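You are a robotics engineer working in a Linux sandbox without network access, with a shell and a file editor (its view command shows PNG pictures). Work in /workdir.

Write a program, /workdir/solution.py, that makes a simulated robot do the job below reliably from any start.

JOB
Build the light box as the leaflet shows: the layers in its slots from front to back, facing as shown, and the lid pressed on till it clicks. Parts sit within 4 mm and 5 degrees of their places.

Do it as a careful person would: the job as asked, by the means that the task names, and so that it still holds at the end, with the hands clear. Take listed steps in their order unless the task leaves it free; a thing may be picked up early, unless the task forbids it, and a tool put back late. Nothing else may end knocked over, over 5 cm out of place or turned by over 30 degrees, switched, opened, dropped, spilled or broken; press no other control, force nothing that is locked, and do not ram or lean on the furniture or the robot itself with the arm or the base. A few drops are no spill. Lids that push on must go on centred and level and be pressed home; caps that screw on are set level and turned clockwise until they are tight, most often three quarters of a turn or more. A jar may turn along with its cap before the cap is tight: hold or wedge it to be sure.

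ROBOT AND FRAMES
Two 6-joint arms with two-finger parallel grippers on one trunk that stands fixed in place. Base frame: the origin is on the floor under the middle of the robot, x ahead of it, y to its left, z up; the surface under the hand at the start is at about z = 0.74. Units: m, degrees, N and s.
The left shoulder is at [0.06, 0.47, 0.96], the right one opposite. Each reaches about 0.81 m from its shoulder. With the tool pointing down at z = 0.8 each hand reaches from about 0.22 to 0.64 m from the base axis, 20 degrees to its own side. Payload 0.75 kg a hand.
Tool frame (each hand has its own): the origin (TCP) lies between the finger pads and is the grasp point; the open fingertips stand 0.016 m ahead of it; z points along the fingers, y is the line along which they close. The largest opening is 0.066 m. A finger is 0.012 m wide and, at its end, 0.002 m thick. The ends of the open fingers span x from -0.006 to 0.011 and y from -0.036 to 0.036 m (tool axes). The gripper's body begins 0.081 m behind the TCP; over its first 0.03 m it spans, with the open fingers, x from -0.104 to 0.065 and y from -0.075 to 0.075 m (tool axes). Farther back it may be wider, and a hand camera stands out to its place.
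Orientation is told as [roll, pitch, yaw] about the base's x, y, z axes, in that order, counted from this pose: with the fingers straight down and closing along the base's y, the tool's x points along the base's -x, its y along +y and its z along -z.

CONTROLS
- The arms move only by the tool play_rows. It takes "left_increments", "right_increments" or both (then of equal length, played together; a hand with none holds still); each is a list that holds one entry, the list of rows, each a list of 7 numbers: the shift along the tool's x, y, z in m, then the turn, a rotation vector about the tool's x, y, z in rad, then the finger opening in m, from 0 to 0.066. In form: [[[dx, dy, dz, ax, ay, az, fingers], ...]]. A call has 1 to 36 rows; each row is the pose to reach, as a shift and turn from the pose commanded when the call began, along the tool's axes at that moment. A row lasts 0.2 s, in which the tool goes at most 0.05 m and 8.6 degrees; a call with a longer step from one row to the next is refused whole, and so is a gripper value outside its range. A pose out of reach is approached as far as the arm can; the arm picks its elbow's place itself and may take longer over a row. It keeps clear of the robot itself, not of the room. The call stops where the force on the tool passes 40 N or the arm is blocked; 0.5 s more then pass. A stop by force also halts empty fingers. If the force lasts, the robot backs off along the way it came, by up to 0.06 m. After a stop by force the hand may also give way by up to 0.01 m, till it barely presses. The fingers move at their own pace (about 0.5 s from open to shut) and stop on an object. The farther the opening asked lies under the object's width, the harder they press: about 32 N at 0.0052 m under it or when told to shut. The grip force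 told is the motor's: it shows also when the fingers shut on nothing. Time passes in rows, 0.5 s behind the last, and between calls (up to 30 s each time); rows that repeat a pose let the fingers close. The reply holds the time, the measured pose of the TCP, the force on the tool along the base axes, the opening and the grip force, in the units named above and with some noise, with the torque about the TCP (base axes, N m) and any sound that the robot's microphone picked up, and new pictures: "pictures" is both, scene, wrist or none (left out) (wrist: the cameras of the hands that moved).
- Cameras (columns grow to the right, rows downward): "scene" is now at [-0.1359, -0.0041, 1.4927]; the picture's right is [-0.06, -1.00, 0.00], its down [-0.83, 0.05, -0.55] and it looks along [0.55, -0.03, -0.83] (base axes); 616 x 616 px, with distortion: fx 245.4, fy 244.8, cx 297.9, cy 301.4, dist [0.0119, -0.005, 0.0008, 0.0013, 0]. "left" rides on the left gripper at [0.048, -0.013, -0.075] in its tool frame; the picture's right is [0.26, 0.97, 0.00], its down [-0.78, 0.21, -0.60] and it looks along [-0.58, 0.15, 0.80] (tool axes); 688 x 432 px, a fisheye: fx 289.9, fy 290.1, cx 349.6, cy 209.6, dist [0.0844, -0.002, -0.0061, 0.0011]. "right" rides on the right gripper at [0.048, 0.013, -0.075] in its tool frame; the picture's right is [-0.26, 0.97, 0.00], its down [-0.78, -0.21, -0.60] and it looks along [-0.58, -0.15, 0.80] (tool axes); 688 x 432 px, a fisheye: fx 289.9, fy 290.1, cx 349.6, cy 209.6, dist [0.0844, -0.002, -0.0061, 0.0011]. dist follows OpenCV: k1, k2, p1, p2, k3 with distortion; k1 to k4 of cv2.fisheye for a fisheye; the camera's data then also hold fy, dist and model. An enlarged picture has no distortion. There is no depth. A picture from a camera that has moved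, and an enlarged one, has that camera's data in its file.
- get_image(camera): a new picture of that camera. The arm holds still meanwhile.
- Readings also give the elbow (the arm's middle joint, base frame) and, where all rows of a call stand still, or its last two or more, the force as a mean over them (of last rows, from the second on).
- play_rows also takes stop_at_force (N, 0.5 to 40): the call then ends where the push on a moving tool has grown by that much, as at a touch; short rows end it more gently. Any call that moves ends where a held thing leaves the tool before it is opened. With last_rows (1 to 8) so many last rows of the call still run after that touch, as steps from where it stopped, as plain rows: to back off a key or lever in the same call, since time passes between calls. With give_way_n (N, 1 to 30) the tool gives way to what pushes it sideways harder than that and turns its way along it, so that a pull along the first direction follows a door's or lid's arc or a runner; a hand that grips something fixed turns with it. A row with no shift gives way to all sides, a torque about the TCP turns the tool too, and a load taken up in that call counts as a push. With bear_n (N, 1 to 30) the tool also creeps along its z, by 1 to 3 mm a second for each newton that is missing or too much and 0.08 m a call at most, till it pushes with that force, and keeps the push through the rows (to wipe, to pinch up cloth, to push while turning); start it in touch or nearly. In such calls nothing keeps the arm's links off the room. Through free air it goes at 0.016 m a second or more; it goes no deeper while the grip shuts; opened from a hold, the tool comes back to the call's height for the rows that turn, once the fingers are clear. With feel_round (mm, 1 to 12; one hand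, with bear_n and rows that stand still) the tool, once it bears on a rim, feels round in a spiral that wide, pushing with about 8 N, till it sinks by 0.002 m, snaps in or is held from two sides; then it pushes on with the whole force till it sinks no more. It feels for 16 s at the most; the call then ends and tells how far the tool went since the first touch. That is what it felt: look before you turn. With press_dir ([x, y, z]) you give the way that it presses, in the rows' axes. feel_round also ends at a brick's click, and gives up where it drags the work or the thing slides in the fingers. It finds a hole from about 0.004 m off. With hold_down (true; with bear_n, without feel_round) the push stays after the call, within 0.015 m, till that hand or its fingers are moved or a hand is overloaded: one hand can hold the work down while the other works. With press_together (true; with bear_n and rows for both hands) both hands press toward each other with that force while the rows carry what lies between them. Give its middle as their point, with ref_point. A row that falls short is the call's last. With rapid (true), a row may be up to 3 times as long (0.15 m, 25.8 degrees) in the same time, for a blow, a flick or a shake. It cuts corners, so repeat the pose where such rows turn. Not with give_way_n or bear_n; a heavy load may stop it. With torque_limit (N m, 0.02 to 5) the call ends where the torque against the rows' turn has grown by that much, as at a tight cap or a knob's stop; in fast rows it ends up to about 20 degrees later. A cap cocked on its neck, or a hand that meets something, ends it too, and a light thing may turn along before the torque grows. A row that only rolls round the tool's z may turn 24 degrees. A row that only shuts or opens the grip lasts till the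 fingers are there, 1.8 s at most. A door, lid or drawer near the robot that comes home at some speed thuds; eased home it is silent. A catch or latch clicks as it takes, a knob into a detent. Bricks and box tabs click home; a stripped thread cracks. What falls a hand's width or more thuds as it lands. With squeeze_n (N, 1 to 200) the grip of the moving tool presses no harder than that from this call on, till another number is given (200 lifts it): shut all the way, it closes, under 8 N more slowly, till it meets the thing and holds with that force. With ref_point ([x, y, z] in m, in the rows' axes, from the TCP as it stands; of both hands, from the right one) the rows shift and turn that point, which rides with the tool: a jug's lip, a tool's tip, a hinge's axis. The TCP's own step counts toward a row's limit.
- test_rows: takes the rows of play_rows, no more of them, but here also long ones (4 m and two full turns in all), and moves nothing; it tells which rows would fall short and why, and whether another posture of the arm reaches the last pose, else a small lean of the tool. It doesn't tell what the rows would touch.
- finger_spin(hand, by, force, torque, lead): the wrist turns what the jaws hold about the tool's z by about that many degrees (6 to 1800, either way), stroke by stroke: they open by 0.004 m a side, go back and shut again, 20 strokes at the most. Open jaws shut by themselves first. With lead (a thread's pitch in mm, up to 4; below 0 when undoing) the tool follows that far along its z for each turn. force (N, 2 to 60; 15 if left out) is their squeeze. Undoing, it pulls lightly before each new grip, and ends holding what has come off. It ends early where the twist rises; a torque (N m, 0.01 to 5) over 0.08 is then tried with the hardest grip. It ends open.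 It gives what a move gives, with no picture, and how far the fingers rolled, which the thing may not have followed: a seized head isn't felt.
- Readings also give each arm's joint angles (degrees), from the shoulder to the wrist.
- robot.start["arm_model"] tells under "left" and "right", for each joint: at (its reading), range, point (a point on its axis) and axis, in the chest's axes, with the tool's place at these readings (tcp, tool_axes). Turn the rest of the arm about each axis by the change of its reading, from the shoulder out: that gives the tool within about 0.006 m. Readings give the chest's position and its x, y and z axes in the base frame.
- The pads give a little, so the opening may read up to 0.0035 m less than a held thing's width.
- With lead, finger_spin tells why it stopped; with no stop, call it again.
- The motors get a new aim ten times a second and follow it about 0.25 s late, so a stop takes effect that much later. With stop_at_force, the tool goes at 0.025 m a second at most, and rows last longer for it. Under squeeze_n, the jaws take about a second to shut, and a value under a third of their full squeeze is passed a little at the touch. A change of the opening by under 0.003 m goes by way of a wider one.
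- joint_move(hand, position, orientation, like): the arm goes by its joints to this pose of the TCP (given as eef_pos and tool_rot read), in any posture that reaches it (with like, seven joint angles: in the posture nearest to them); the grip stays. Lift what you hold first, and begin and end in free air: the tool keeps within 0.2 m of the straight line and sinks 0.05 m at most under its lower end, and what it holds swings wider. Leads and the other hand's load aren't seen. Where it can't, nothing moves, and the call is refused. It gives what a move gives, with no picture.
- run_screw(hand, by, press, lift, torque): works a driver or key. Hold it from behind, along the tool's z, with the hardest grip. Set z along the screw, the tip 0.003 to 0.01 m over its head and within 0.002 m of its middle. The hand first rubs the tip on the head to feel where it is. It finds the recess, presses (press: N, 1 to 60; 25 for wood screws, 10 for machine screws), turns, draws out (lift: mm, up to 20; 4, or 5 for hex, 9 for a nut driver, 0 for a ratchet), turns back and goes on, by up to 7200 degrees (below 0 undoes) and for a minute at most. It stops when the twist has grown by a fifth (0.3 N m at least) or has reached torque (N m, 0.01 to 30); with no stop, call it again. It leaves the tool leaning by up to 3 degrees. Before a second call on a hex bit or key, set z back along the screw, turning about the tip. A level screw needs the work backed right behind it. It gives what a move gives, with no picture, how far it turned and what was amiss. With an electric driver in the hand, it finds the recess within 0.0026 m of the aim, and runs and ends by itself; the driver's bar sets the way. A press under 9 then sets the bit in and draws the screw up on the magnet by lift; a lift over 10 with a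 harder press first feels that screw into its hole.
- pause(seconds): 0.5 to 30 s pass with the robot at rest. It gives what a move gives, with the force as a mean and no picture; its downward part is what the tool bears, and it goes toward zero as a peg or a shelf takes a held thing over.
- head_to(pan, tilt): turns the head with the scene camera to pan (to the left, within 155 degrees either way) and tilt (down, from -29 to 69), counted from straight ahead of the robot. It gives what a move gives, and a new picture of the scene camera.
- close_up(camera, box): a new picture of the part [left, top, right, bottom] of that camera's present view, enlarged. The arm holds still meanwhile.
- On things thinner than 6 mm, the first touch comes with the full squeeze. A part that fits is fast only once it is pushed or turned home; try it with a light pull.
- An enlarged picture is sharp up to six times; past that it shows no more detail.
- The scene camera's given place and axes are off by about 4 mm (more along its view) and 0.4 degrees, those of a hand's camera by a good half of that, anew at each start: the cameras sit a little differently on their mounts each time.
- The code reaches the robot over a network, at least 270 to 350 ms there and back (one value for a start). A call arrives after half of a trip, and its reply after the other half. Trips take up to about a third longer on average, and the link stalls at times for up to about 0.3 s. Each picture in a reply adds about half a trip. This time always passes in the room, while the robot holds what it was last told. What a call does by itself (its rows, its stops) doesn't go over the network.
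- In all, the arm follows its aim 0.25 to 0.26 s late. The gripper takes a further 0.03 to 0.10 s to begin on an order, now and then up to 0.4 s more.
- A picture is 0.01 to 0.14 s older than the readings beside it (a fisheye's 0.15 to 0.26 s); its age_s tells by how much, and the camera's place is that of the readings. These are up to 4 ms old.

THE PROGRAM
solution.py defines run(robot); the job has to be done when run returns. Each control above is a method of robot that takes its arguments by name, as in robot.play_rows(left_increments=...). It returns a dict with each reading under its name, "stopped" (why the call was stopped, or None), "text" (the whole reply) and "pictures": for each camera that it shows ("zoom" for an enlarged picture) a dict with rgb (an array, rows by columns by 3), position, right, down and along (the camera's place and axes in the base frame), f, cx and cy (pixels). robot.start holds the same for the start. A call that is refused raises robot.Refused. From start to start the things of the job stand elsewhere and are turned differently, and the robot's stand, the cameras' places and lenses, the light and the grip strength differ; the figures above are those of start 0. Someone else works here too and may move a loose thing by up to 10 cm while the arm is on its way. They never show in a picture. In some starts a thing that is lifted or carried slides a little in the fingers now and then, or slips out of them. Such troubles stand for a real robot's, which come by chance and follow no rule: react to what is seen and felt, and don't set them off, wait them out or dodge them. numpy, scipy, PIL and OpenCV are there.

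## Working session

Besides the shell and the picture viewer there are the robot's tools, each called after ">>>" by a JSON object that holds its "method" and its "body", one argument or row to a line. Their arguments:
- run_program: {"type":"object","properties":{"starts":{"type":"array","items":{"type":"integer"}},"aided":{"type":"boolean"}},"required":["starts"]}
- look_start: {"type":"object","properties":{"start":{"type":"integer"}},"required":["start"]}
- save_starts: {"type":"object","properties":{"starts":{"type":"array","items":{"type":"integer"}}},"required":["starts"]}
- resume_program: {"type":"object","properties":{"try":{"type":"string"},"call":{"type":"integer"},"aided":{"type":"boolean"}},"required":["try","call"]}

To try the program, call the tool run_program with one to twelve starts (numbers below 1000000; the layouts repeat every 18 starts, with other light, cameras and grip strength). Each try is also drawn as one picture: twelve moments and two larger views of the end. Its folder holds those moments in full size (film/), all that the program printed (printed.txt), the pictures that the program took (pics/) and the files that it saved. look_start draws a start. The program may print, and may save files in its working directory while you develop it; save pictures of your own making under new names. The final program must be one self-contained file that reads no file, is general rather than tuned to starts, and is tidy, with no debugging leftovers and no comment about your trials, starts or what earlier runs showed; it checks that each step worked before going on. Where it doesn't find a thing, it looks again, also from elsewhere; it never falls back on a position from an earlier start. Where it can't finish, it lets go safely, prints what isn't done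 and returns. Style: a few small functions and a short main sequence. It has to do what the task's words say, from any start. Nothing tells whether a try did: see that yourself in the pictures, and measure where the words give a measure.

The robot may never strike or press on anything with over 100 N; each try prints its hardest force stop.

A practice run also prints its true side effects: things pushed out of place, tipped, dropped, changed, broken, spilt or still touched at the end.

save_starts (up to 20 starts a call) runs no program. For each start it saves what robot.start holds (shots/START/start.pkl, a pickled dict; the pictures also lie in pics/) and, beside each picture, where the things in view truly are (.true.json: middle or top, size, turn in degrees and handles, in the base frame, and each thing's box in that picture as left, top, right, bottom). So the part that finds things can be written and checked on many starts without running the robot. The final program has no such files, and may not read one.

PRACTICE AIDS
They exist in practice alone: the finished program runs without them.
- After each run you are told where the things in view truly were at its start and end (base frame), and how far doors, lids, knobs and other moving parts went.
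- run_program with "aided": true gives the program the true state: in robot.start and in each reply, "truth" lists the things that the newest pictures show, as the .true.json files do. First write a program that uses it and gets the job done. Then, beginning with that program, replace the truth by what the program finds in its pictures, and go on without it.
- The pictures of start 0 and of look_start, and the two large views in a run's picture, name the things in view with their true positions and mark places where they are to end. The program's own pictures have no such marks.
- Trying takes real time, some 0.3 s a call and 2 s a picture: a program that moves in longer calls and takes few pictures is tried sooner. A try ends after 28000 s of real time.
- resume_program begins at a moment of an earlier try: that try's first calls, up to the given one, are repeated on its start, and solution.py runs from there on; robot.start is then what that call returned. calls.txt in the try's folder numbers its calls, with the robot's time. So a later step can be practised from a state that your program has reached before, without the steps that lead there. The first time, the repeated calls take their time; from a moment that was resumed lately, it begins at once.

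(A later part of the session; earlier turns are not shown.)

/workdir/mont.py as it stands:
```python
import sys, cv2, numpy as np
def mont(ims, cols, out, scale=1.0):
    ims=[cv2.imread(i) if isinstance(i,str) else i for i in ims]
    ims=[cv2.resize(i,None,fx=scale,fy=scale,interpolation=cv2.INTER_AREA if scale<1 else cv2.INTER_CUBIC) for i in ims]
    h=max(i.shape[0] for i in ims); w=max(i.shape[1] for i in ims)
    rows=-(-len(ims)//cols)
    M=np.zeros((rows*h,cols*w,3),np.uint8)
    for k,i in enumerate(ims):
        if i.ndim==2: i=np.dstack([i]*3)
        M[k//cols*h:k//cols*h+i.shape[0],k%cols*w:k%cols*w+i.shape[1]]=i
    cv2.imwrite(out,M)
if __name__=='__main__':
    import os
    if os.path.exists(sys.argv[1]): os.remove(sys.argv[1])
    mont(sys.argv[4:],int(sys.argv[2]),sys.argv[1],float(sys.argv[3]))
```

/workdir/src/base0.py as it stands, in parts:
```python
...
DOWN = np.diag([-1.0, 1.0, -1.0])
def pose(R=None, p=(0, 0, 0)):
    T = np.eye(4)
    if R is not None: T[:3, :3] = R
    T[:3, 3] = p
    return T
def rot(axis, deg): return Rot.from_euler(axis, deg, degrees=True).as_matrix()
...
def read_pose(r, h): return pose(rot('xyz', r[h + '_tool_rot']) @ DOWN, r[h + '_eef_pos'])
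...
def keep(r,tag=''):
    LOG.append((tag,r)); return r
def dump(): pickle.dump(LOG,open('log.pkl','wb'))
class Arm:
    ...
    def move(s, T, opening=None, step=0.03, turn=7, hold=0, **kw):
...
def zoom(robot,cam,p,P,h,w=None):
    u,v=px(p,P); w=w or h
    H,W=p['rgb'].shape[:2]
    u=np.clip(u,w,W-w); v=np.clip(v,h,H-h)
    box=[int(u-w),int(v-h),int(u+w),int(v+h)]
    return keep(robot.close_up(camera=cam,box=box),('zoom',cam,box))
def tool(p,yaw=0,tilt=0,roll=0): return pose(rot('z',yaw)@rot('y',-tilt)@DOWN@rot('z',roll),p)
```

```bash
cd /workdir; grep -n "err\|mean\|oak" runs/005_start1/printed.txt | head -32 | cut -c1-150; P=runs/005_start1/pics; ls $P | grep png | tr '\n' ' '; F=($(ls $P/*zoom.png)); python3 mont.py tmp/m.png 3 0.7 ${F[2]} ${F[4]} ${F[6]} ${F[19]} ${F[21]} ${F[22]}
```

```text
1:right err [-0.4  1.6  0.3] [ 0.6 -0.5 -0.2] None [3.6, 1.1, 3.5] 0.066 0.1 [14.7, -30.5, 0.0, 110.7, 0.5, 99.3, 14.9]
2:left err [2.3 0.7 3.8] [-0.2 -0.1  0.8] None [0.0, 0.5, 1.5] 0.0659 0.1 [51.6, 21.4, 0.0, 80.9, -0.1, 77.5, 0.4]
3:left err [ 2.8 -0.   5.6] [-0.3 -0.3  0.6] None [1.4, -1.4, 2.3] 0.0659 0.1 [51.6, 29.0, 0.0, 90.6, -0.1, 60.1, 0.1]
4:[('oak lrame', [0.492, 0.11, 0.808], -90.0, 0), ('pink ayer', [0.332, 0.325, 0.807], -90.0, 2), ('oak l lid', [0.343, 0.11, 0.773], -90.0, 0)]
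5:left err [ 4.2 -1.4  5.8] [-0.3 -0.4  0.5] None [0.6, -0.5, 1.7] 0.0659 0.1 [51.6, 33.7, 0.0, 91.8, -0.1, 54.1, 0.1]
6:left err [ 4.  -1.9  4.3] [-0.3 -0.5  0.4] None [3.0, -1.7, 6.0] 0.0248 32.2 [51.6, 33.8, 0.0, 91.9, -0.2, 53.9, 0.1]
7:[('oak lrame', [0.492, 0.11, 0.808], -90.0, 0), ('pink ayer', [0.332, 0.325, 0.807], -90.0, 2), ('oak l lid', [0.344, 0.111, 0.773], -90.0, 0)]
8:left err [  1.3   1.4 -14.2] [1.5 1.  0.4] None [0.5, 0.6, -5.2] 0.0248 32.1 [51.7, 21.6, 0.0, 74.4, -0.2, 85.8, 0.1]
9:[('oak lrame', [0.492, 0.11, 0.808], -90.0, 0), ('pink ayer', [0.332, 0.325, 0.807], -90.0, 2), ('oak l lid', [0.343, 0.116, 0.958], -88.0, 2)]
14:left_mean force: [0.26, -0.14, -5.47]
19:right err [-10.2 -46.7  27.9] [-5.8 11.1 -9.3] None [2.3, 1.0, 1.0] 0.066 0.0 [46.6, -25.6, 0.0, 144.6, 70.3, 6.3, -67.2]
20:right err [  -8.9 -125.5  105.7] [-19.5  18.  -18.3] None [2.4, 0.2, 2.1] 0.066 0.0 [46.6, -24.9, 0.0, 144.9, 81.2, 6.0, -77.8]
21:right err [-10.6 -46.   23.1] [-6.  11.5 -9.1] None [1.5, 2.8, 0.7] 0.066 0.1 [46.5, -24.9, 0.0, 144.9, 76.0, 6.5, -72.8]
22:right err [ 38.2 220.  -98.5] [ 29.7 -50.7  41.7] None [-0.2, 1.7, -1.2] 0.066 0.1 [46.6, -25.5, 0.0, 144.9, 57.8, 6.6, -53.7]
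23:left err [-3.6 -1.4 -4.8] [-1.1  0.6 -0.5] None [-7.8, -1.1, -4.8] 0.0248 32.4 [-5.2, 1.4, 0.0, 100.8, 1.1, 78.5, 32.0]
24:left err [ 0.7 -1.3  0.9] [-0.8  0.1  0.3] None [1.0, 0.7, 1.9] 0.0248 31.7 [-5.0, 18.7, 0.0, 116.9, 1.2, 44.6, 32.3]
25:left err [ 2.8 -2.3  7.8] [-0.8 -0.3  0.1] None [-3.9, 1.4, 18.5] 0.0248 32.0 [-4.8, 21.4, 0.0, 117.2, 1.2, 41.2, 32.3]
26:[('oak lrame', [0.492, 0.11, 0.808], -90.0, 0), ('pink ayer', [0.332, 0.325, 0.807], -90.0, 2), ('oak l lid', [0.418, 0.493, 0.765], -1.0, 0)]
27:left err [ 3.2 -2.3  3. ] [-0.7 -0.6  0.2] None [-0.2, 1.3, 8.5] 0.0496 0.0 [-4.8, 22.0, 0.0, 117.4, 1.2, 40.1, 32.5]
28:left err [ -1.3  -3.1 -11.5] [-1.   1.3 -0. ] None [0.9, -0.9, -3.0] 0.05 0.2 [-4.8, 2.5, 0.0, 100.8, 1.0, 78.2, 32.9]
29:left err [-1.9 -0.1 -1.9] [-0.2  0.6  0.3] None [-9.7, 6.1, -2.1] 0.05 0.1 [33.3, 34.4, 0.0, 60.6, 0.5, 85.5, 33.6]
30:left err [ 1.6 -2.   4. ] [-0.5 -0.   0.2] None [1.9, -1.1, 2.6] 0.05 0.1 [33.3, 39.4, 0.0, 70.2, 0.5, 70.1, 33.4]
31:left err [ 1.7 -1.8  3.5] [-0.5 -0.   0.2] None [0.4, 1.1, 5.0] 0.016 31.8 [33.3, 39.4, 0.0, 70.2, 0.5, 70.1, 33.4]
32:[('oak lrame', [0.492, 0.109, 0.808], -90.0, 0), ('pink ayer', [0.332, 0.325, 0.807], -90.0, 2), ('oak l lid', [0.418, 0.493, 0.765], -1.0, 0)]
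33:left err [ -4.4   1.7 -18.9] [0.8 2.2 0.3] None [0.2, -1.1, -7.5] 0.0159 31.8 [33.3, 39.3, 0.0, 69.0, 0.6, 74.1, 33.4]
34:[('oak lrame', [0.486, 0.115, 0.812], -90.0, 3), ('pink ayer', [0.332, 0.325, 0.807], -90.0, 2), ('oak l lid', [0.418, 0.493, 0.765], -1.0, 0)]
39:left_mean force: [0.29, -0.47, -7.77]
45:left err [  0.6   3.4 -15.1] [1.1 1.3 0.6] None [9.9, -8.3, -6.9] 0.0159 32.2 [39.9, 30.4, 0.0, 84.0, 0.0, 67.4, -4.6]
46:[('oak lrame', [0.371, 0.12, 0.815], -135.0, 4), ('pink ayer', [0.332, 0.325, 0.807], -90.0, 2), ('oak l lid', [0.418, 0.493, 0.765], -1.0, 0)]
47:left err [4.3 0.5 5.4] [-0.6 -0.6  0.3] None [1.9, 0.6, 5.3] 0.0162 31.8 [39.9, 30.7, 0.0, 86.0, 0.1, 62.7, -5.0]
48:[('oak lrame', [0.373, 0.115, 0.808], -135.0, 0), ('pink ayer', [0.332, 0.325, 0.807], -90.0, 2), ('oak l lid', [0.418, 0.493, 0.765], -1.0, 0)]
49:left err [3.3 0.3 3.1] [-0.4 -0.1  0.3] None [-1.0, 1.1, 2.9] 0.0503 0.0 [39.9, 30.9, 0.0, 86.0, 0.3, 62.7, -5.0]
000_left.png 000_right.png 000_scene.png 002_scene.png 005_zoom.png 006_zoom.png 010_zoom.png 011_zoom.png 014_zoom.png 015_zoom.png 020_zoom.png 028_zoom.png 029_zoom.png 037_zoom.png 039_zoom.png 041_zoom.png 042_zoom.png 046_zoom.png 047_zoom.png 050_zoom.png 051_zoom.png 057_zoom.png 058_zoom.png 062_zoom.png 063_zoom.png 067_zoom.png 068_zoom.png 
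```

View /workdir/tmp/m.png

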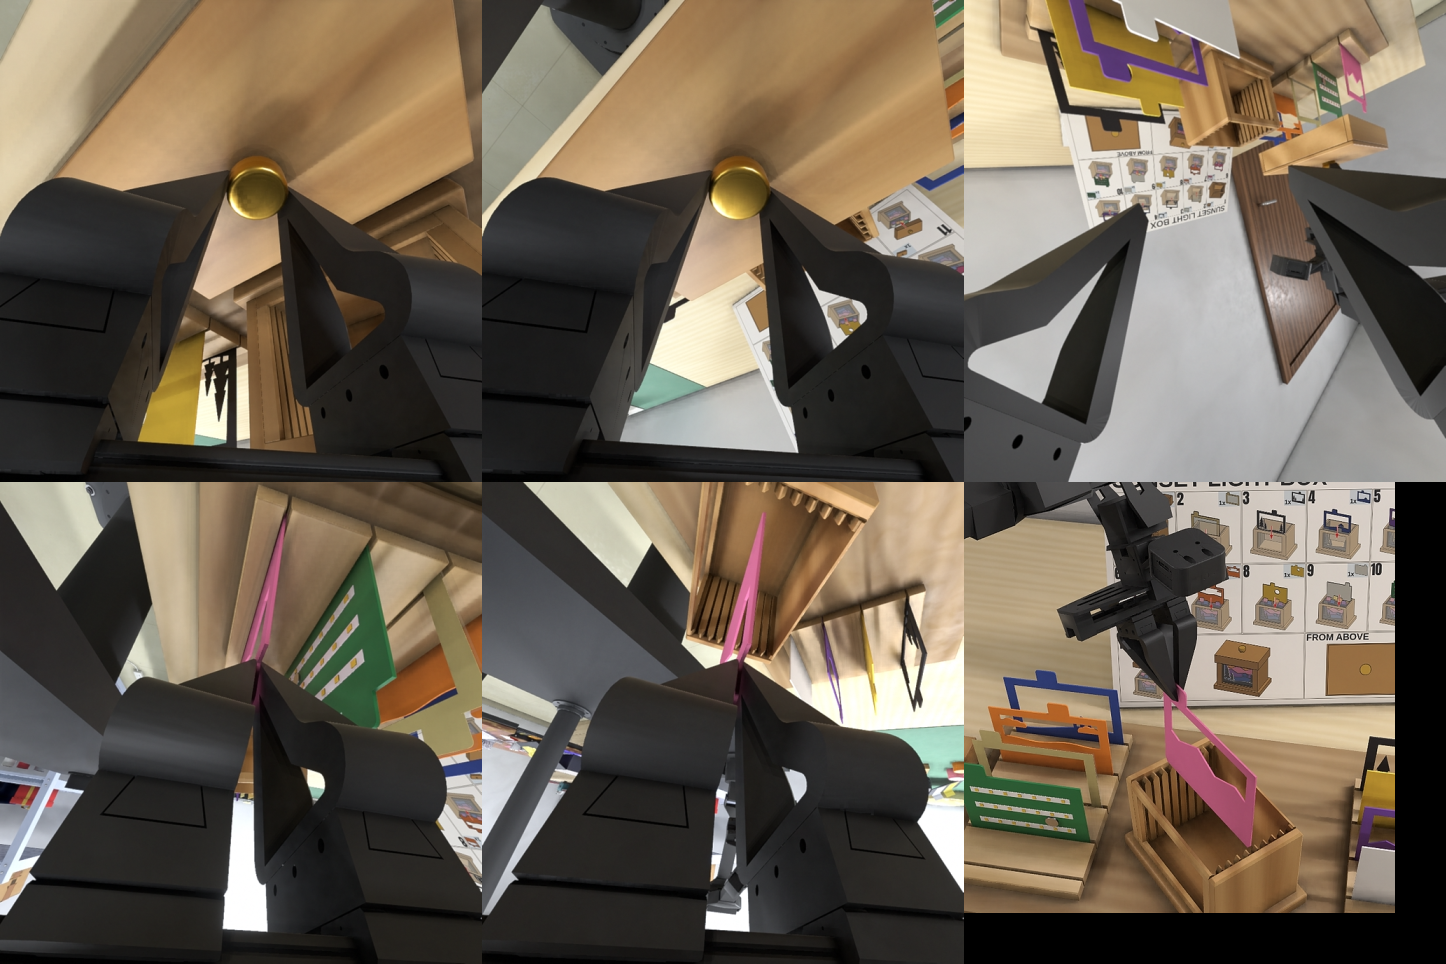

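```bash
cd /workdir; cat > src/kin0.py <<'E'
class Kin:
    def __init__(s, start, h):
        m = start['arm_model'][h]
        P = np.array(m['point']) @ np.array(start['chest axes']) + start['chest position']
        s.sh = P[1]; s.l1 = np.linalg.norm(P[3]-P[1]); s.l2 = np.linalg.norm(P[5]-P[3]); s.l3 = np.linalg.norm(np.subtract(m['tcp'], m['point'][5]))
    def fk(s, q):
        A = rot('ZY', q[:2]); B = A @ rot('y', q[2]); R = B @ rot('ZYZ', q[3:])
        return pose(R, s.sh + s.l1*A[:,2] + s.l2*B[:,2] + s.l3*R[:,2])
    def ik(s, T):
        w = T[:3,3] - s.l3*T[:3,2] - s.sh
        el = np.arccos(np.clip((w@w - s.l1**2 - s.l2**2)/(2*s.l1*s.l2), -1, 1))
        up = np.arctan2(np.hypot(w[0],w[1]), w[2]) - np.arctan2(s.l2*np.sin(el), s.l1+s.l2*np.cos(el))
        q = np.degrees([np.arctan2(w[1],w[0]), up, el])
        B = rot('ZY', [q[0], q[1]+q[2]])
        return np.r_[q, Rot.from_matrix(B.T @ T[:3,:3]).as_euler('ZYZ', degrees=True)]
E
cat > a1.py <<'E'
exec(open('src/base0.py').read()); exec(open('src/kin0.py').read())
np.set_printoptions(precision=2,suppress=True,linewidth=200)
for s in range(0,18,4):
    st=pickle.load(open(f'shots/{s}/start.pkl','rb'))
    k=Kin(st,'left'); print(k.sh*1000,k.l1,k.l2,k.l3)
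for tag,r in pickle.load(open('runs/005_start1/log.pkl','rb')):
    if tag and tag[0]=='move' and tag[1]=='left':
        q=k.ik(read_pose(r,'left')); print(q, q-k.ik(tag[2]))
E
python3 a1.py
cat > src/e3.py <<'E'
def run(robot):
    np.set_printoptions(precision=2,suppress=True,linewidth=200)
    L,R=Arm(robot,'left'),Arm(robot,'right')
    R.move(tool([0.25,-0.42,1.1]))
    k=Kin(robot.start,'left')
    T=tool([0.40,0.10,1.03],-90,35)
    r=robot.joint_move(hand='left',position=list(T[:3,3]),orientation=list(Rot.from_matrix(T[:3,:3]@DOWN).as_euler('xyz',degrees=True)))
    print(r['text'])
    L.cmd=T
    q0=k.ik(T); print('Q',q0,k.ik(read_pose(r,'left'))-q0)
    for i in range(3):
        r=robot.pause(seconds=2); print('Q pause',k.ik(read_pose(r,'left'))-q0)
    sg=np.array([1,1,1,1,1,1])
    for d in [-3,0,0,.2,.4,.6,.8,1,1,.8,.6,.4,.2,0,-.2,-.4,-.6,-.8,-1,-1.5,-2,-2,-1,0,1,2,0,-2,-1.9,-1.5,-1.2,-1,-.8]:
        r=L.move(k.fk(q0+d*sg)); print('Q',d,k.ik(read_pose(r,'left'))-q0-d*sg)
    for i in range(3):
        r=robot.pause(seconds=3); print('Q pause',k.ik(read_pose(r,'left'))-q0-d*sg)
    dump()
E
cat src/base0.py src/kin0.py src/e3.py > solution.py
```

```text
[ 59.9 470.  960.1] 0.3058082569192664 0.30005897753608374 0.19975252188645828
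[ 60.  469.9 960. ] 0.3058188679594508 0.29999348326255354 0.19975207132843453
[ 60.1 469.8 959.9] 0.30584656283829637 0.29997128195879025 0.19974218382705242
[ 59.91 470.02 960.1 ] 0.305840846458711 0.2999661220813977 0.19964859127977835
[ 60.1 470.1 959.9] 0.3058075865638391 0.2999554966990936 0.1997787275963084
[-51.57  32.66  69.62   0.    77.52  -0.37] [ 0.28 -0.13 -0.54  0.    0.47 -0.52]
[-51.62  40.21  79.37   0.12  60.02  -0.27] [ 0.23 -0.48 -0.39  0.12  0.47 -0.43]
[-51.59  44.85  80.64   0.12  54.01  -0.16] [ 0.26 -0.35 -0.71  0.12  0.56 -0.31]
[-51.69  45.06  80.6    0.25  53.84  -0.24] [ 0.16 -0.14 -0.75  0.25  0.39 -0.39]
[-51.7   32.79  63.24   0.2   85.77  -0.11] [ 0.15  1.52  0.4   0.2  -0.12 -0.26]
[  5.14  12.57  89.64  -1.03  78.45 -32.15] [ 0.39 -0.07  1.04 -1.03 -0.3   1.1 ]
[  4.99  29.91 105.7   -1.18  44.57 -32.46] [ 0.24  0.04 -0.31 -1.18  0.45  0.79]
[  4.81  32.59 106.01  -1.26  41.22 -32.34] [ 0.06 -0.91 -0.6  -1.26  1.33  0.91]
[  4.76  33.21 106.26  -1.17  40.04 -32.55] [ 0.01 -0.28 -0.35 -1.17  0.14  0.7 ]
[  4.79  13.73  89.53  -0.95  78.17 -33.  ] [ 0.04  1.08  0.92 -0.95 -0.58  0.25]
[-33.36  45.6   49.36  -0.5   85.42 -33.62] [ 0.07 -0.    0.37 -0.5   0.02 -0.19]
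[-33.36  50.59  58.94  -0.44  70.2  -33.41] [ 0.07  0.   -0.82 -0.44  0.54  0.02]
[-33.33  50.62  58.98  -0.44  70.12 -33.38] [ 0.1   0.04 -0.78 -0.44  0.46  0.05]
[-33.33  50.48  57.73  -0.57  74.06 -33.44] [ 0.1   1.95  0.28 -0.57  0.05 -0.01]
[-39.9   41.58  72.85  -0.07  67.28   4.53] [ 0.39  1.95 -0.2  -0.07 -0.04 -0.18]
[-39.88  41.83  74.83  -0.08  62.54   4.86] [ 0.41 -0.44 -0.37 -0.08  0.02  0.14]
[-39.91  42.17  74.72  -0.26  62.73   4.91] [ 0.38 -0.1  -0.48 -0.26  0.2   0.2 ]
[-39.92  35.28  62.74  -0.28  83.41   4.91] [ 0.37  0.7   1.22 -0.28 -0.48  0.2 ]
[  0.58   2.09 116.71 -33.71  65.73 106.01] [-0.    0.59 -0.17 -0.52 -0.24  0.42]
[  1.85   7.09 121.41 -36.87  58.29 114.13] [-0.21 -0.43 -0.39 -0.62  0.63  0.33]
[  1.85  12.57 124.   -40.64  51.63 119.9 ] [ 0.21 -0.3  -0.31 -0.81  0.34  0.45]
[  1.84  12.69 123.97 -40.66  51.59 119.7 ] [ 0.2  -0.18 -0.33 -0.83  0.31  0.25]
[  1.87  -2.03 111.22 -31.92  75.27 101.54] [ 0.23  0.48  0.78 -0.81 -0.07  0.96]
[-30.69  35.99  60.06 -29.6   91.87 104.7 ] [ 0.6  -0.47  1.19 -0.52 -0.28  0.16]
```

>>> {"method": "run_program", "body": {
  "starts": [6],
  "aided": true
}}

```text
start 6: the program ran to its end; ended at 63 s after 41 calls; force stops 0; side effects: none; picture: runs/006_start6/film.png
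truly, at the start (base frame, m): oak light box frame middle [0.492, 0.06, 0.808], turned -90.0 degrees; clear front pane middle [0.432, 0.275, 0.807], turned -90.0 degrees; black card layer middle [0.506, -0.155, 0.807], turned -90.0 degrees; blue card layer middle [0.532, 0.275, 0.807], turned -90.0 degrees; purple card layer middle [0.407, -0.155, 0.807], turned -90.0 degrees; pink card layer middle [0.332, 0.275, 0.807], turned -90.0 degrees; orange card layer middle [0.482, 0.275, 0.807], turned -90.0 degrees; yellow card layer middle [0.456, -0.155, 0.807], turned -90.0 degrees; white diffuser sheet middle [0.356, -0.155, 0.807], turned -90.0 degrees; green lamp panel middle [0.38, 0.275, 0.808], turned -90.0 degrees; oak light box lid middle [0.343, 0.06, 0.773], turned -90.0 degrees; card layer board middle [0.43, 0.06, 0.751], turned -90.0 degrees; light box leaflet middle [0.723, 0.169, 0.873], turned -84.0 degrees
truly, at the end (base frame, m): oak light box frame middle [0.492, 0.06, 0.808], turned -90.0 degrees; clear front pane middle [0.432, 0.275, 0.807], turned -90.0 degrees; black card layer middle [0.506, -0.155, 0.807], turned -90.0 degrees; blue card layer middle [0.532, 0.275, 0.807], turned -90.0 degrees; purple card layer middle [0.407, -0.155, 0.807], turned -90.0 degrees; pink card layer middle [0.332, 0.275, 0.807], turned -90.0 degrees; orange card layer middle [0.482, 0.275, 0.807], turned -90.0 degrees; yellow card layer middle [0.456, -0.155, 0.807], turned -90.0 degrees; white diffuser sheet middle [0.356, -0.155, 0.807], turned -90.0 degrees; green lamp panel middle [0.38, 0.275, 0.808], turned -90.0 degrees; oak light box lid middle [0.343, 0.06, 0.773], turned -90.0 degrees; card layer board middle [0.43, 0.06, 0.751], turned -90.0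 degrees; light box leaflet middle [0.723, 0.169, 0.873], turned -84.0 degrees
e [3.6, -1.6, -1.9] 0.066 0.0 [37.5, 14.4, 0.0, 84.7, 32.0, 61.9, -62.5]
Q -1 [0.38 1.8  0.92 0.07 0.3  0.53]
left err [  1.    2.8 -23.4] [ 2.1  2.  -0.1] None [0.5, -1.2, -4.5] 0.066 0.1 [38.2, 13.9, 0.0, 84.4, 32.2, 61.2, -61.8]
Q -1.5 [0.24 1.82 1.01 0.36 0.18 0.29]
left err [  1.4   3.  -21.4] [2.  1.6 0. ] None [2.6, -0.8, -2.9] 0.066 0.1 [38.7, 13.1, 0.0, 83.8, 32.6, 60.7, -61.2]
Q -2 [ 0.22  1.48  1.15  0.48 -0.05  0.24]
left err [  1.2   2.3 -20. ] [1.8 1.6 0.1] None [-0.1, 0.0, -3.4] 0.066 0.0 [38.7, 13.1, 0.0, 83.8, 32.8, 60.6, -61.2]
Q -2 [0.2  1.46 0.99 0.32 0.03 0.13]
left err [-2.  -1.3 -6.1] [ 0.3  0.8 -0. ] None [1.6, -1.8, 2.4] 0.066 0.1 [38.1, 13.0, 0.0, 84.3, 32.3, 61.5, -61.9]
Q -1 [-0.2   0.42  0.47 -0.25 -0.15 -0.07]
left err [-1.8 -0.7 -3.5] [ 0.3  0.7 -0. ] None [-0.3, -0.4, 3.4] 0.066 0.0 [37.1, 13.9, 0.0, 84.9, 31.1, 62.8, -62.6]
Q 0 [-0.14  0.32  0.11 -0.09  0.25 -0.29]
left err [-0.3 -1.6 -2.9] [ 0.5  0.6 -0. ] None [0.3, -0.7, 1.9] 0.066 0.0 [36.1, 15.2, 0.0, 85.3, 29.8, 64.1, -63.4]
Q 1 [-0.19  0.66 -0.57  0.23  0.52 -0.57]
left err [-0.7 -0.3 -3.3] [ 0.3  0.5 -0. ] None [-0.9, -0.6, 1.5] 0.066 0.1 [35.0, 16.0, 0.0, 86.7, 29.0, 64.7, -64.9]
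Q 2 [-0.08  0.39 -0.02  0.05  0.15 -0.15]
left err [  0.9   3.9 -21.1] [ 2.1  1.8 -0.1] None [1.3, 0.4, -3.0] 0.066 0.1 [36.6, 15.5, 0.0, 85.4, 30.5, 63.0, -63.2]
Q 0 [0.29 1.8  0.71 0.54 0.35 0.18]
left err [  0.5   2.4 -21.7] [ 2.3  2.  -0.3] None [1.2, 0.3, -3.4] 0.066 0.0 [38.8, 13.4, 0.0, 83.5, 32.5, 61.2, -61.0]
Q -2 [ 0.16  1.79  0.64  0.56  0.7  -0.02]
left err [  0.9   0.6 -18.8] [1.7 1.8 0. ] None [4.3, -2.3, -1.6] 0.066 0.2 [38.8, 13.3, 0.0, 83.4, 32.7, 61.0, -61.0]
Q -1.9 [ 0.04  1.67  0.48  0.34  0.29 -0.2 ]
left err [ -0.2  -2.1 -12.1] [1.1 1.1 0.1] None [4.3, -3.9, 1.1] 0.066 0.0 [38.8, 13.3, 0.0, 83.4, 32.1, 61.0, -61.0]
Q -1.5 [-0.34  1.21  0.12  0.46 -0.08 -0.6 ]
left err [ -1.8  -1.7 -11.5] [0.9 1.1 0.1] None [5.7, -4.6, 1.9] 0.066 0.0 [38.5, 13.3, 0.0, 84.1, 32.1, 61.1, -61.4]
Q -1.2 [-0.37  0.86  0.63  0.16 -0.34 -0.41]
left err [-1.6 -1.2 -8.9] [0.8 0.9 0.1] None [2.9, -3.5, 3.2] 0.066 0.2 [38.2, 13.3, 0.0, 84.2, 31.9, 61.4, -61.6]
Q -1 [-0.31  0.67  0.45  0.23 -0.19 -0.44]
left err [-1.9 -0.2 -7.6] [0.9 0.7 0. ] None [-0.1, -0.3, 0.6] 0.066 0.0 [38.0, 13.3, 0.0, 84.4, 31.5, 61.8, -61.9]
Q -0.8 [-0.28  0.47  0.44  0.41 -0.01 -0.46]
Q pause [-0.21  0.52  0.46  0.32  0.06 -0.33]
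Q pause [-0.15  0.5   0.57  0.25  0.04 -0.29]
Q pause [-0.16  0.55  0.55  0.35  0.07 -0.33]
```

```bash
cd /workdir; grep "^Q" runs/006_start6/printed.txt
```

```text
Q [-36.91  24.86  73.54 -31.11  62.59  63.01] [-0.22  1.79  0.03  0.33  0.28 -0.35]
Q pause [-0.21  1.75  0.06  0.33  0.3  -0.35]
Q pause [-0.2   1.7   0.1   0.32  0.31 -0.34]
Q pause [-0.17  1.6   0.26  0.2   0.22 -0.23]
Q -3 [0.22 1.76 0.77 0.67 0.49 0.2 ]
Q 0 [-0.2   0.35  0.24 -0.02  0.12 -0.3 ]
Q 0 [-0.16  0.38  0.29  0.12 -0.01 -0.21]
Q 0.2 [-0.38  0.17  0.34  0.24 -0.19 -0.39]
Q 0.4 [-0.29  0.45  0.15  0.11  0.16 -0.59]
Q 0.6 [-0.3   0.33  0.34  0.19 -0.03 -0.39]
Q 0.8 [-0.31  0.34  0.23  0.31 -0.08 -0.45]
Q 1 [-0.31  0.45  0.2   0.24  0.2  -0.52]
Q 1 [-0.3   0.5   0.15  0.29  0.34 -0.53]
Q 0.8 [-0.07  0.72  0.33  0.46  0.59 -0.21]
Q 0.6 [ 0.08  0.94  0.53  0.71  0.   -0.06]
Q 0.4 [0.27 1.09 0.79 0.16 0.17 0.17]
Q 0.2 [0.37 1.29 0.89 0.26 0.45 0.29]
Q 0 [0.35 1.52 0.94 0.34 0.34 0.48]
Q -0.2 [ 0.15  1.69  0.98  0.59  0.21 -0.09]
Q -0.4 [0.28 1.67 1.07 0.37 0.25 0.03]
Q -0.6 [0.36 1.7  1.01 0.25 0.49 0.18]
Q -0.8 [0.36 1.68 1.13 0.21 0.19 0.45]
Q -1 [0.38 1.8  0.92 0.07 0.3  0.53]
Q -1.5 [0.24 1.82 1.01 0.36 0.18 0.29]
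Q -2 [ 0.22  1.48  1.15  0.48 -0.05  0.24]
Q -2 [0.2  1.46 0.99 0.32 0.03 0.13]
Q -1 [-0.2   0.42  0.47 -0.25 -0.15 -0.07]
Q 0 [-0.14  0.32  0.11 -0.09  0.25 -0.29]
Q 1 [-0.19  0.66 -0.57  0.23  0.52 -0.57]
Q 2 [-0.08  0.39 -0.02  0.05  0.15 -0.15]
Q 0 [0.29 1.8  0.71 0.54 0.35 0.18]
Q -2 [ 0.16  1.79  0.64  0.56  0.7  -0.02]
Q -1.9 [ 0.04  1.67  0.48  0.34  0.29 -0.2 ]
Q -1.5 [-0.34  1.21  0.12  0.46 -0.08 -0.6 ]
Q -1.2 [-0.37  0.86  0.63  0.16 -0.34 -0.41]
Q -1 [-0.31  0.67  0.45  0.23 -0.19 -0.44]
Q -0.8 [-0.28  0.47  0.44  0.41 -0.01 -0.46]
Q pause [-0.21  0.52  0.46  0.32  0.06 -0.33]
Q pause [-0.15  0.5   0.57  0.25  0.04 -0.29]
Q pause [-0.16  0.55  0.55  0.35  0.07 -0.33]
```

```bash
cd /workdir; cat > src/e4.py <<'E'
def run(robot):
    import builtins
    global print
    print=lambda *a,**k:None
    L,R=Arm(robot,'left'),Arm(robot,'right')
    L.move(tool([0.27,0.47,1.08],-45,10)); R.move(tool([0.27,-0.47,1.08],45,10))
    r=keep(robot.head_to(pan=5,tilt=48),('scene',)); sc=r['pictures']['scene']
    t={x['name']:x for x in r['truth']}
    B=np.array(t['card layer board']['centre'])
    k=sc['f']/245
    zoom(robot,'scene',sc,B+[0,0,.03],105*k)
    for dy in (-.2,0,.2): zoom(robot,'scene',sc,B+[0,dy,.05],55*k)
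    for a,s in((L,1),(R,-1)):
        a.move(tool(B+[0,s*.26,.25],-90*s,35),.04); a.move(tool(B+[0,s*.27,.16],-90*s,35))
        keep(robot.close_up(camera=a.h,box=[128,0,560,432]),('wrist',a.h))
        a.move(tool(B+[0,s*.26,.25],-90*s,35))
        a.move(tool(B+[-.08,s*.08,.2],-60*s,10))
        keep(robot.close_up(camera=a.h,box=[60,0,628,432]),('wrist',a.h))
        a.move(tool([0.27,0.47*s,1.08],-45*s,10))
    dump()
E
cat src/base0.py src/kin0.py src/e4.py > solution.py
```

```text
(no output)
```

>>> {"method": "run_program", "body": {
  "starts": [22,23,26,28,31,32],
  "aided": true
}}

```text
start 22: the program crashed; ended at 8 s after 3 calls; force stops 0; side effects: none; picture: runs/007_start22/film.png
truly, at the start (base frame, m): oak light box frame middle [0.537, -0.035, 0.808], turned 96.0 degrees; clear front pane middle [0.431, 0.175, 0.807], turned -90.0 degrees; black card layer middle [0.506, -0.255, 0.807], turned -90.0 degrees; blue card layer middle [0.532, 0.175, 0.807], turned -90.0 degrees; purple card layer middle [0.407, -0.255, 0.807], turned -90.0 degrees; pink card layer middle [0.332, 0.175, 0.807], turned -90.0 degrees; orange card layer middle [0.482, 0.175, 0.807], turned -90.0 degrees; yellow card layer middle [0.456, -0.255, 0.807], turned -90.0 degrees; white diffuser sheet middle [0.356, -0.255, 0.807], turned -90.0 degrees; green lamp panel middle [0.38, 0.175, 0.808], turned -90.0 degrees; oak light box lid middle [0.352, -0.052, 0.773], turned 125.0 degrees; card layer board middle [0.43, -0.04, 0.751], turned -90.0 degrees; light box leaflet middle [0.73, -0.151, 0.873], turned -91.0 degrees
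truly, at the end (base frame, m): oak light box frame middle [0.537, -0.035, 0.808], turned 96.0 degrees; clear front pane middle [0.431, 0.175, 0.807], turned -90.0 degrees; black card layer middle [0.506, -0.255, 0.807], turned -90.0 degrees; blue card layer middle [0.532, 0.175, 0.807], turned -90.0 degrees; purple card layer middle [0.407, -0.255, 0.807], turned -90.0 degrees; pink card layer middle [0.332, 0.175, 0.807], turned -90.0 degrees; orange card layer middle [0.482, 0.175, 0.807], turned -90.0 degrees; yellow card layer middle [0.456, -0.255, 0.807], turned -90.0 degrees; white diffuser sheet middle [0.356, -0.255, 0.807], turned -90.0 degrees; green lamp panel middle [0.38, 0.175, 0.808], turned -90.0 degrees; oak light box lid middle [0.352, -0.052, 0.773], turned 125.0 degrees
Traceback (most recent call last):
  File "solution.py", line 71, in run
    B=np.array(t['card layer board']['centre'])
               ~^^^^^^^^^^^^^^^^^^^^
KeyError: 'card layer board'

start 23: the program crashed; ended at 8 s after 3 calls; force stops 0; side effects: none; picture: runs/007_start23/film.png
truly, at the start (base frame, m): oak light box frame middle [0.593, 0.062, 0.808], turned -92.0 degrees; clear front pane middle [0.486, 0.275, 0.807], turned -90.0 degrees; black card layer middle [0.561, -0.155, 0.807], turned -90.0 degrees; blue card layer middle [0.586, 0.275, 0.807], turned -90.0 degrees; purple card layer middle [0.462, -0.156, 0.807], turned -90.0 degrees; pink card layer middle [0.386, 0.274, 0.807], turned -90.0 degrees; orange card layer middle [0.536, 0.275, 0.807], turned -90.0 degrees; yellow card layer middle [0.511, -0.155, 0.807], turned -90.0 degrees; white diffuser sheet middle [0.411, -0.156, 0.807], turned -90.0 degrees; green lamp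 panel middle [0.435, 0.274, 0.808], turned -90.0 degrees; oak light box lid middle [0.406, 0.053, 0.773], turned -152.0 degrees; card layer board middle [0.484, 0.06, 0.751], turned -90.0 degrees
truly, at the end (base frame, m): oak light box frame middle [0.593, 0.062, 0.808], turned -92.0 degrees; clear front pane middle [0.486, 0.275, 0.807], turned -90.0 degrees; black card layer middle [0.561, -0.155, 0.807], turned -90.0 degrees; blue card layer middle [0.586, 0.275, 0.807], turned -90.0 degrees; purple card layer middle [0.462, -0.156, 0.807], turned -90.0 degrees; pink card layer middle [0.386, 0.274, 0.807], turned -90.0 degrees; orange card layer middle [0.536, 0.275, 0.807], turned -90.0 degrees; yellow card layer middle [0.511, -0.155, 0.807], turned -90.0 degrees; white diffuser sheet middle [0.411, -0.156, 0.807], turned -90.0 degrees; green lamp panel middle [0.435, 0.274, 0.808], turned -90.0 degrees; oak light box lid middle [0.406, 0.053, 0.773], turned -152.0 degrees
Traceback (most recent call last):
  File "solution.py", line 71, in run
    B=np.array(t['card layer board']['centre'])
               ~^^^^^^^^^^^^^^^^^^^^
KeyError: 'card layer board'

start 26: the program crashed; ended at 8 s after 3 calls; force stops 0; side effects: none; picture: runs/007_start26/film.png
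truly, at the start (base frame, m): oak light box frame middle [0.542, 0.16, 0.808], turned -90.0 degrees; clear front pane middle [0.482, 0.375, 0.807], turned -90.0 degrees; black card layer middle [0.556, -0.055, 0.807], turned -90.0 degrees; blue card layer middle [0.582, 0.375, 0.807], turned -90.0 degrees; purple card layer middle [0.457, -0.055, 0.807], turned -90.0 degrees; pink card layer middle [0.382, 0.375, 0.807], turned -90.0 degrees; orange card layer middle [0.532, 0.375, 0.807], turned -90.0 degrees; yellow card layer middle [0.506, -0.055, 0.807], turned -90.0 degrees; white diffuser sheet middle [0.406, -0.055, 0.807], turned -90.0 degrees; green lamp panel middle [0.43, 0.375, 0.808], turned -90.0 degrees; oak light box lid middle [0.393, 0.16, 0.773], turned -90.0 degrees; card layer board middle [0.48, 0.16, 0.751], turned -90.0 degrees
truly, at the end (base frame, m): oak light box frame middle [0.542, 0.16, 0.808], turned -90.0 degrees; clear front pane middle [0.482, 0.375, 0.807], turned -90.0 degrees; black card layer middle [0.556, -0.055, 0.807], turned -90.0 degrees; blue card layer middle [0.582, 0.375, 0.807], turned -90.0 degrees; purple card layer middle [0.457, -0.055, 0.807], turned -90.0 degrees; pink card layer middle [0.382, 0.375, 0.807], turned -90.0 degrees; orange card layer middle [0.532, 0.375, 0.807], turned -90.0 degrees; yellow card layer middle [0.506, -0.055, 0.807], turned -90.0 degrees; white diffuser sheet middle [0.406, -0.055, 0.807], turned -90.0 degrees; green lamp panel middle [0.43, 0.375, 0.808], turned -90.0 degrees; oak light box lid middle [0.393, 0.16, 0.773], turned -90.0 degrees
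Traceback (most recent call last):
  File "solution.py", line 71, in run
    B=np.array(t['card layer board']['centre'])
               ~^^^^^^^^^^^^^^^^^^^^
KeyError: 'card layer board'

start 28: the program crashed; ended at 8 s after 3 calls; force stops 0; side effects: none; picture: runs/007_start28/film.png
truly, at the start (base frame, m): oak light box frame middle [0.52, 0.001, 0.808], turned -10.0 degrees; clear front pane middle [0.431, 0.275, 0.807], turned -90.0 degrees; black card layer middle [0.506, -0.155, 0.807], turned -90.0 degrees; blue card layer middle [0.532, 0.275, 0.807], turned -90.0 degrees; purple card layer middle [0.407, -0.155, 0.807], turned -90.0 degrees; pink card layer middle [0.332, 0.275, 0.807], turned -90.0 degrees; orange card layer middle [0.482, 0.275, 0.807], turned -90.0 degrees; yellow card layer middle [0.456, -0.155, 0.807], turned -90.0 degrees; white diffuser sheet middle [0.356, -0.155, 0.807], turned -90.0 degrees; green lamp panel middle [0.38, 0.275, 0.808], turned -90.0 degrees; oak light box lid middle [0.343, 0.06, 0.773], turned -90.0 degrees; card layer board middle [0.43, 0.06, 0.751], turned -90.0 degrees
truly, at the end (base frame, m): oak light box frame middle [0.52, 0.001, 0.808], turned -10.0 degrees; clear front pane middle [0.431, 0.275, 0.807], turned -90.0 degrees; black card layer middle [0.506, -0.155, 0.807], turned -90.0 degrees; blue card layer middle [0.532, 0.275, 0.807], turned -90.0 degrees; purple card layer middle [0.407, -0.155, 0.807], turned -90.0 degrees; pink card layer middle [0.332, 0.275, 0.807], turned -90.0 degrees; orange card layer middle [0.482, 0.275, 0.807], turned -90.0 degrees; yellow card layer middle [0.456, -0.155, 0.807], turned -90.0 degrees; white diffuser sheet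 middle [0.356, -0.155, 0.807], turned -90.0 degrees; green lamp panel middle [0.38, 0.275, 0.808], turned -90.0 degrees; oak light box lid middle [0.343, 0.06, 0.773], turned -90.0 degrees
Traceback (most recent call last):
  File "solution.py", line 71, in run
    B=np.array(t['card layer board']['centre'])
               ~^^^^^^^^^^^^^^^^^^^^
KeyError: 'card layer board'

start 31: the program crashed; ended at 8 s after 3 calls; force stops 0; side effects: none; picture: runs/007_start31/film.png
truly, at the start (base frame, m): oak light box frame middle [0.527, 0.049, 0.808], turned 131.0 degrees; clear front pane middle [0.431, 0.275, 0.807], turned -90.0 degrees; black card layer middle [0.506, -0.155, 0.807], turned -90.0 degrees; blue card layer middle [0.532, 0.275, 0.807], turned -90.0 degrees; purple card layer middle [0.407, -0.155, 0.807], turned -90.0 degrees; pink card layer middle [0.332, 0.275, 0.807], turned -90.0 degrees; orange card layer middle [0.482, 0.275, 0.807], turned -90.0 degrees; yellow card layer middle [0.456, -0.155, 0.807], turned -90.0 degrees; white diffuser sheet middle [0.356, -0.155, 0.807], turned -90.0 degrees; green lamp panel middle [0.38, 0.275, 0.808], turned -90.0 degrees; oak light box lid middle [0.343, 0.06, 0.773], turned -90.0 degrees; card layer board middle [0.43, 0.06, 0.751], turned -90.0 degrees
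truly, at the end (base frame, m): oak light box frame middle [0.527, 0.049, 0.808], turned 131.0 degrees; clear front pane middle [0.431, 0.275, 0.807], turned -90.0 degrees; black card layer middle [0.506, -0.155, 0.807], turned -90.0 degrees; blue card layer middle [0.532, 0.275, 0.807], turned -90.0 degrees; purple card layer middle [0.407, -0.155, 0.807], turned -90.0 degrees; pink card layer middle [0.332, 0.275, 0.807], turned -90.0 degrees; orange card layer middle [0.482, 0.275, 0.807], turned -90.0 degrees; yellow card layer middle [0.456, -0.155, 0.807], turned -90.0 degrees; white diffuser sheet middle [0.356, -0.155, 0.807], turned -90.0 degrees; green lamp panel middle [0.38, 0.275, 0.808], turned -90.0 degrees; oak light box lid middle [0.343, 0.06, 0.773], turned -90.0 degrees
Traceback (most recent call last):
  File "solution.py", line 71, in run
    B=np.array(t['card layer board']['centre'])
               ~^^^^^^^^^^^^^^^^^^^^
KeyError: 'card layer board'

start 32: the program crashed; ended at 8 s after 3 calls; force stops 0; side effects: none; picture: runs/007_start32/film.png
truly, at the start (base frame, m): oak light box frame middle [0.576, 0.21, 0.808], turned -179.0 degrees; clear front pane middle [0.482, 0.377, 0.807], turned -91.0 degrees; black card layer middle [0.55, -0.055, 0.807], turned -91.0 degrees; blue card layer middle [0.583, 0.375, 0.807], turned -91.0 degrees; purple card layer middle [0.451, -0.053, 0.807], turned -91.0 degrees; pink card layer middle [0.383, 0.378, 0.807], turned -91.0 degrees; orange card layer middle [0.533, 0.376, 0.807], turned -91.0 degrees; yellow card layer middle [0.5, -0.054, 0.807], turned -91.0 degrees; white diffuser sheet middle [0.4, -0.052, 0.807], turned -91.0 degrees; green lamp panel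 middle [0.431, 0.377, 0.808], turned -91.0 degrees; oak light box lid middle [0.39, 0.163, 0.773], turned -91.0 degrees; card layer board middle [0.477, 0.162, 0.751], turned -91.0 degrees
truly, at the end (base frame, m): oak light box frame middle [0.576, 0.21, 0.808], turned -179.0 degrees; clear front pane middle [0.482, 0.377, 0.807], turned -91.0 degrees; black card layer middle [0.55, -0.055, 0.807], turned -91.0 degrees; blue card layer middle [0.583, 0.375, 0.807], turned -91.0 degrees; purple card layer middle [0.451, -0.053, 0.807], turned -91.0 degrees; pink card layer middle [0.383, 0.378, 0.807], turned -91.0 degrees; orange card layer middle [0.533, 0.376, 0.807], turned -91.0 degrees; yellow card layer middle [0.5, -0.054, 0.807], turned -91.0 degrees; white diffuser sheet middle [0.4, -0.052, 0.807], turned -91.0 degrees; green lamp panel middle [0.431, 0.377, 0.808], turned -91.0 degrees; oak light box lid middle [0.39, 0.163, 0.773], turned -91.0 degrees
Traceback (most recent call last):
  File "solution.py", line 71, in run
    B=np.array(t['card layer board']['centre'])
               ~^^^^^^^^^^^^^^^^^^^^
KeyError: 'card layer board'
```

```bash
cd /workdir; ls runs; python3 mont.py tmp/m.png 3 0.75 runs/*start{22,23,26,28,31,32}/pics/*6_zoom.png; ls runs/*start22/pics/*.png
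```

```text
002_start1
003_start0
004_start1
005_start1
006_start6
007_start22
007_start23
007_start26
007_start28
007_start31
007_start32
runs/007_start22/pics/000_left.png
runs/007_start22/pics/000_right.png
runs/007_start22/pics/000_scene.png
runs/007_start22/pics/004_scene.png[ WARN:0@0.009] global loadsave.cpp:275 findDecoder imread_('runs/*start22/pics/*6_zoom.png'): can't open/read file: check file path/integrity
[ WARN:0@0.009] global loadsave.cpp:275 findDecoder imread_('runs/*start23/pics/*6_zoom.png'): can't open/read file: check file path/integrity
[ WARN:0@0.009] global loadsave.cpp:275 findDecoder imread_('runs/*start26/pics/*6_zoom.png'): can't open/read file: check file path/integrity
[ WARN:0@0.009] global loadsave.cpp:275 findDecoder imread_('runs/*start28/pics/*6_zoom.png'): can't open/read file: check file path/integrity
[ WARN:0@0.009] global loadsave.cpp:275 findDecoder imread_('runs/*start31/pics/*6_zoom.png'): can't open/read file: check file path/integrity
[ WARN:0@0.009] global loadsave.cpp:275 findDecoder imread_('runs/*start32/pics/*6_zoom.png'): can't open/read file: check file path/integrity
Traceback (most recent call last):
  File "/workdir/mont.py", line 15, in <module>
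    mont(sys.argv[4:],int(sys.argv[2]),sys.argv[1],float(sys.argv[3]))
    ~~~~^^^^^^^^^^^^^^^^^^^^^^^^^^^^^^^^^^^^^^^^^^^^^^^^^^^^^^^^^^^^^^
  File "/workdir/mont.py", line 4, in mont
    ims=[cv2.resize(i,None,fx=scale,fy=scale,interpolation=cv2.INTER_AREA if scale<1 else cv2.INTER_CUBIC) for i in ims]
         ~~~~~~~~~~^^^^^^^^^^^^^^^^^^^^^^^^^^^^^^^^^^^^^^^^^^^^^^^^^^^^^^^^^^^^^^^^^^^^^^^^^^^^^^^^^^^^^^^
cv2.error: OpenCV(4.12.0) /io/opencv/modules/imgproc/src/resize.cpp:4208: error: (-215:Assertion failed) !ssize.empty() in function 'resize'
```

```bash
cd /workdir; rm -rf runs/007_*; python3 - <<'E'
s=open('src/e4.py').read()
s=s.replace("B=np.array(t['card layer board']['centre'])","B=np.array(t['pink card layer']['centre'])+[0.098,-0.215,-0.056]")
open('src/e4.py','w').write(s)
E
cat src/base0.py src/kin0.py src/e4.py > solution.py
```

```text
(no output)
```

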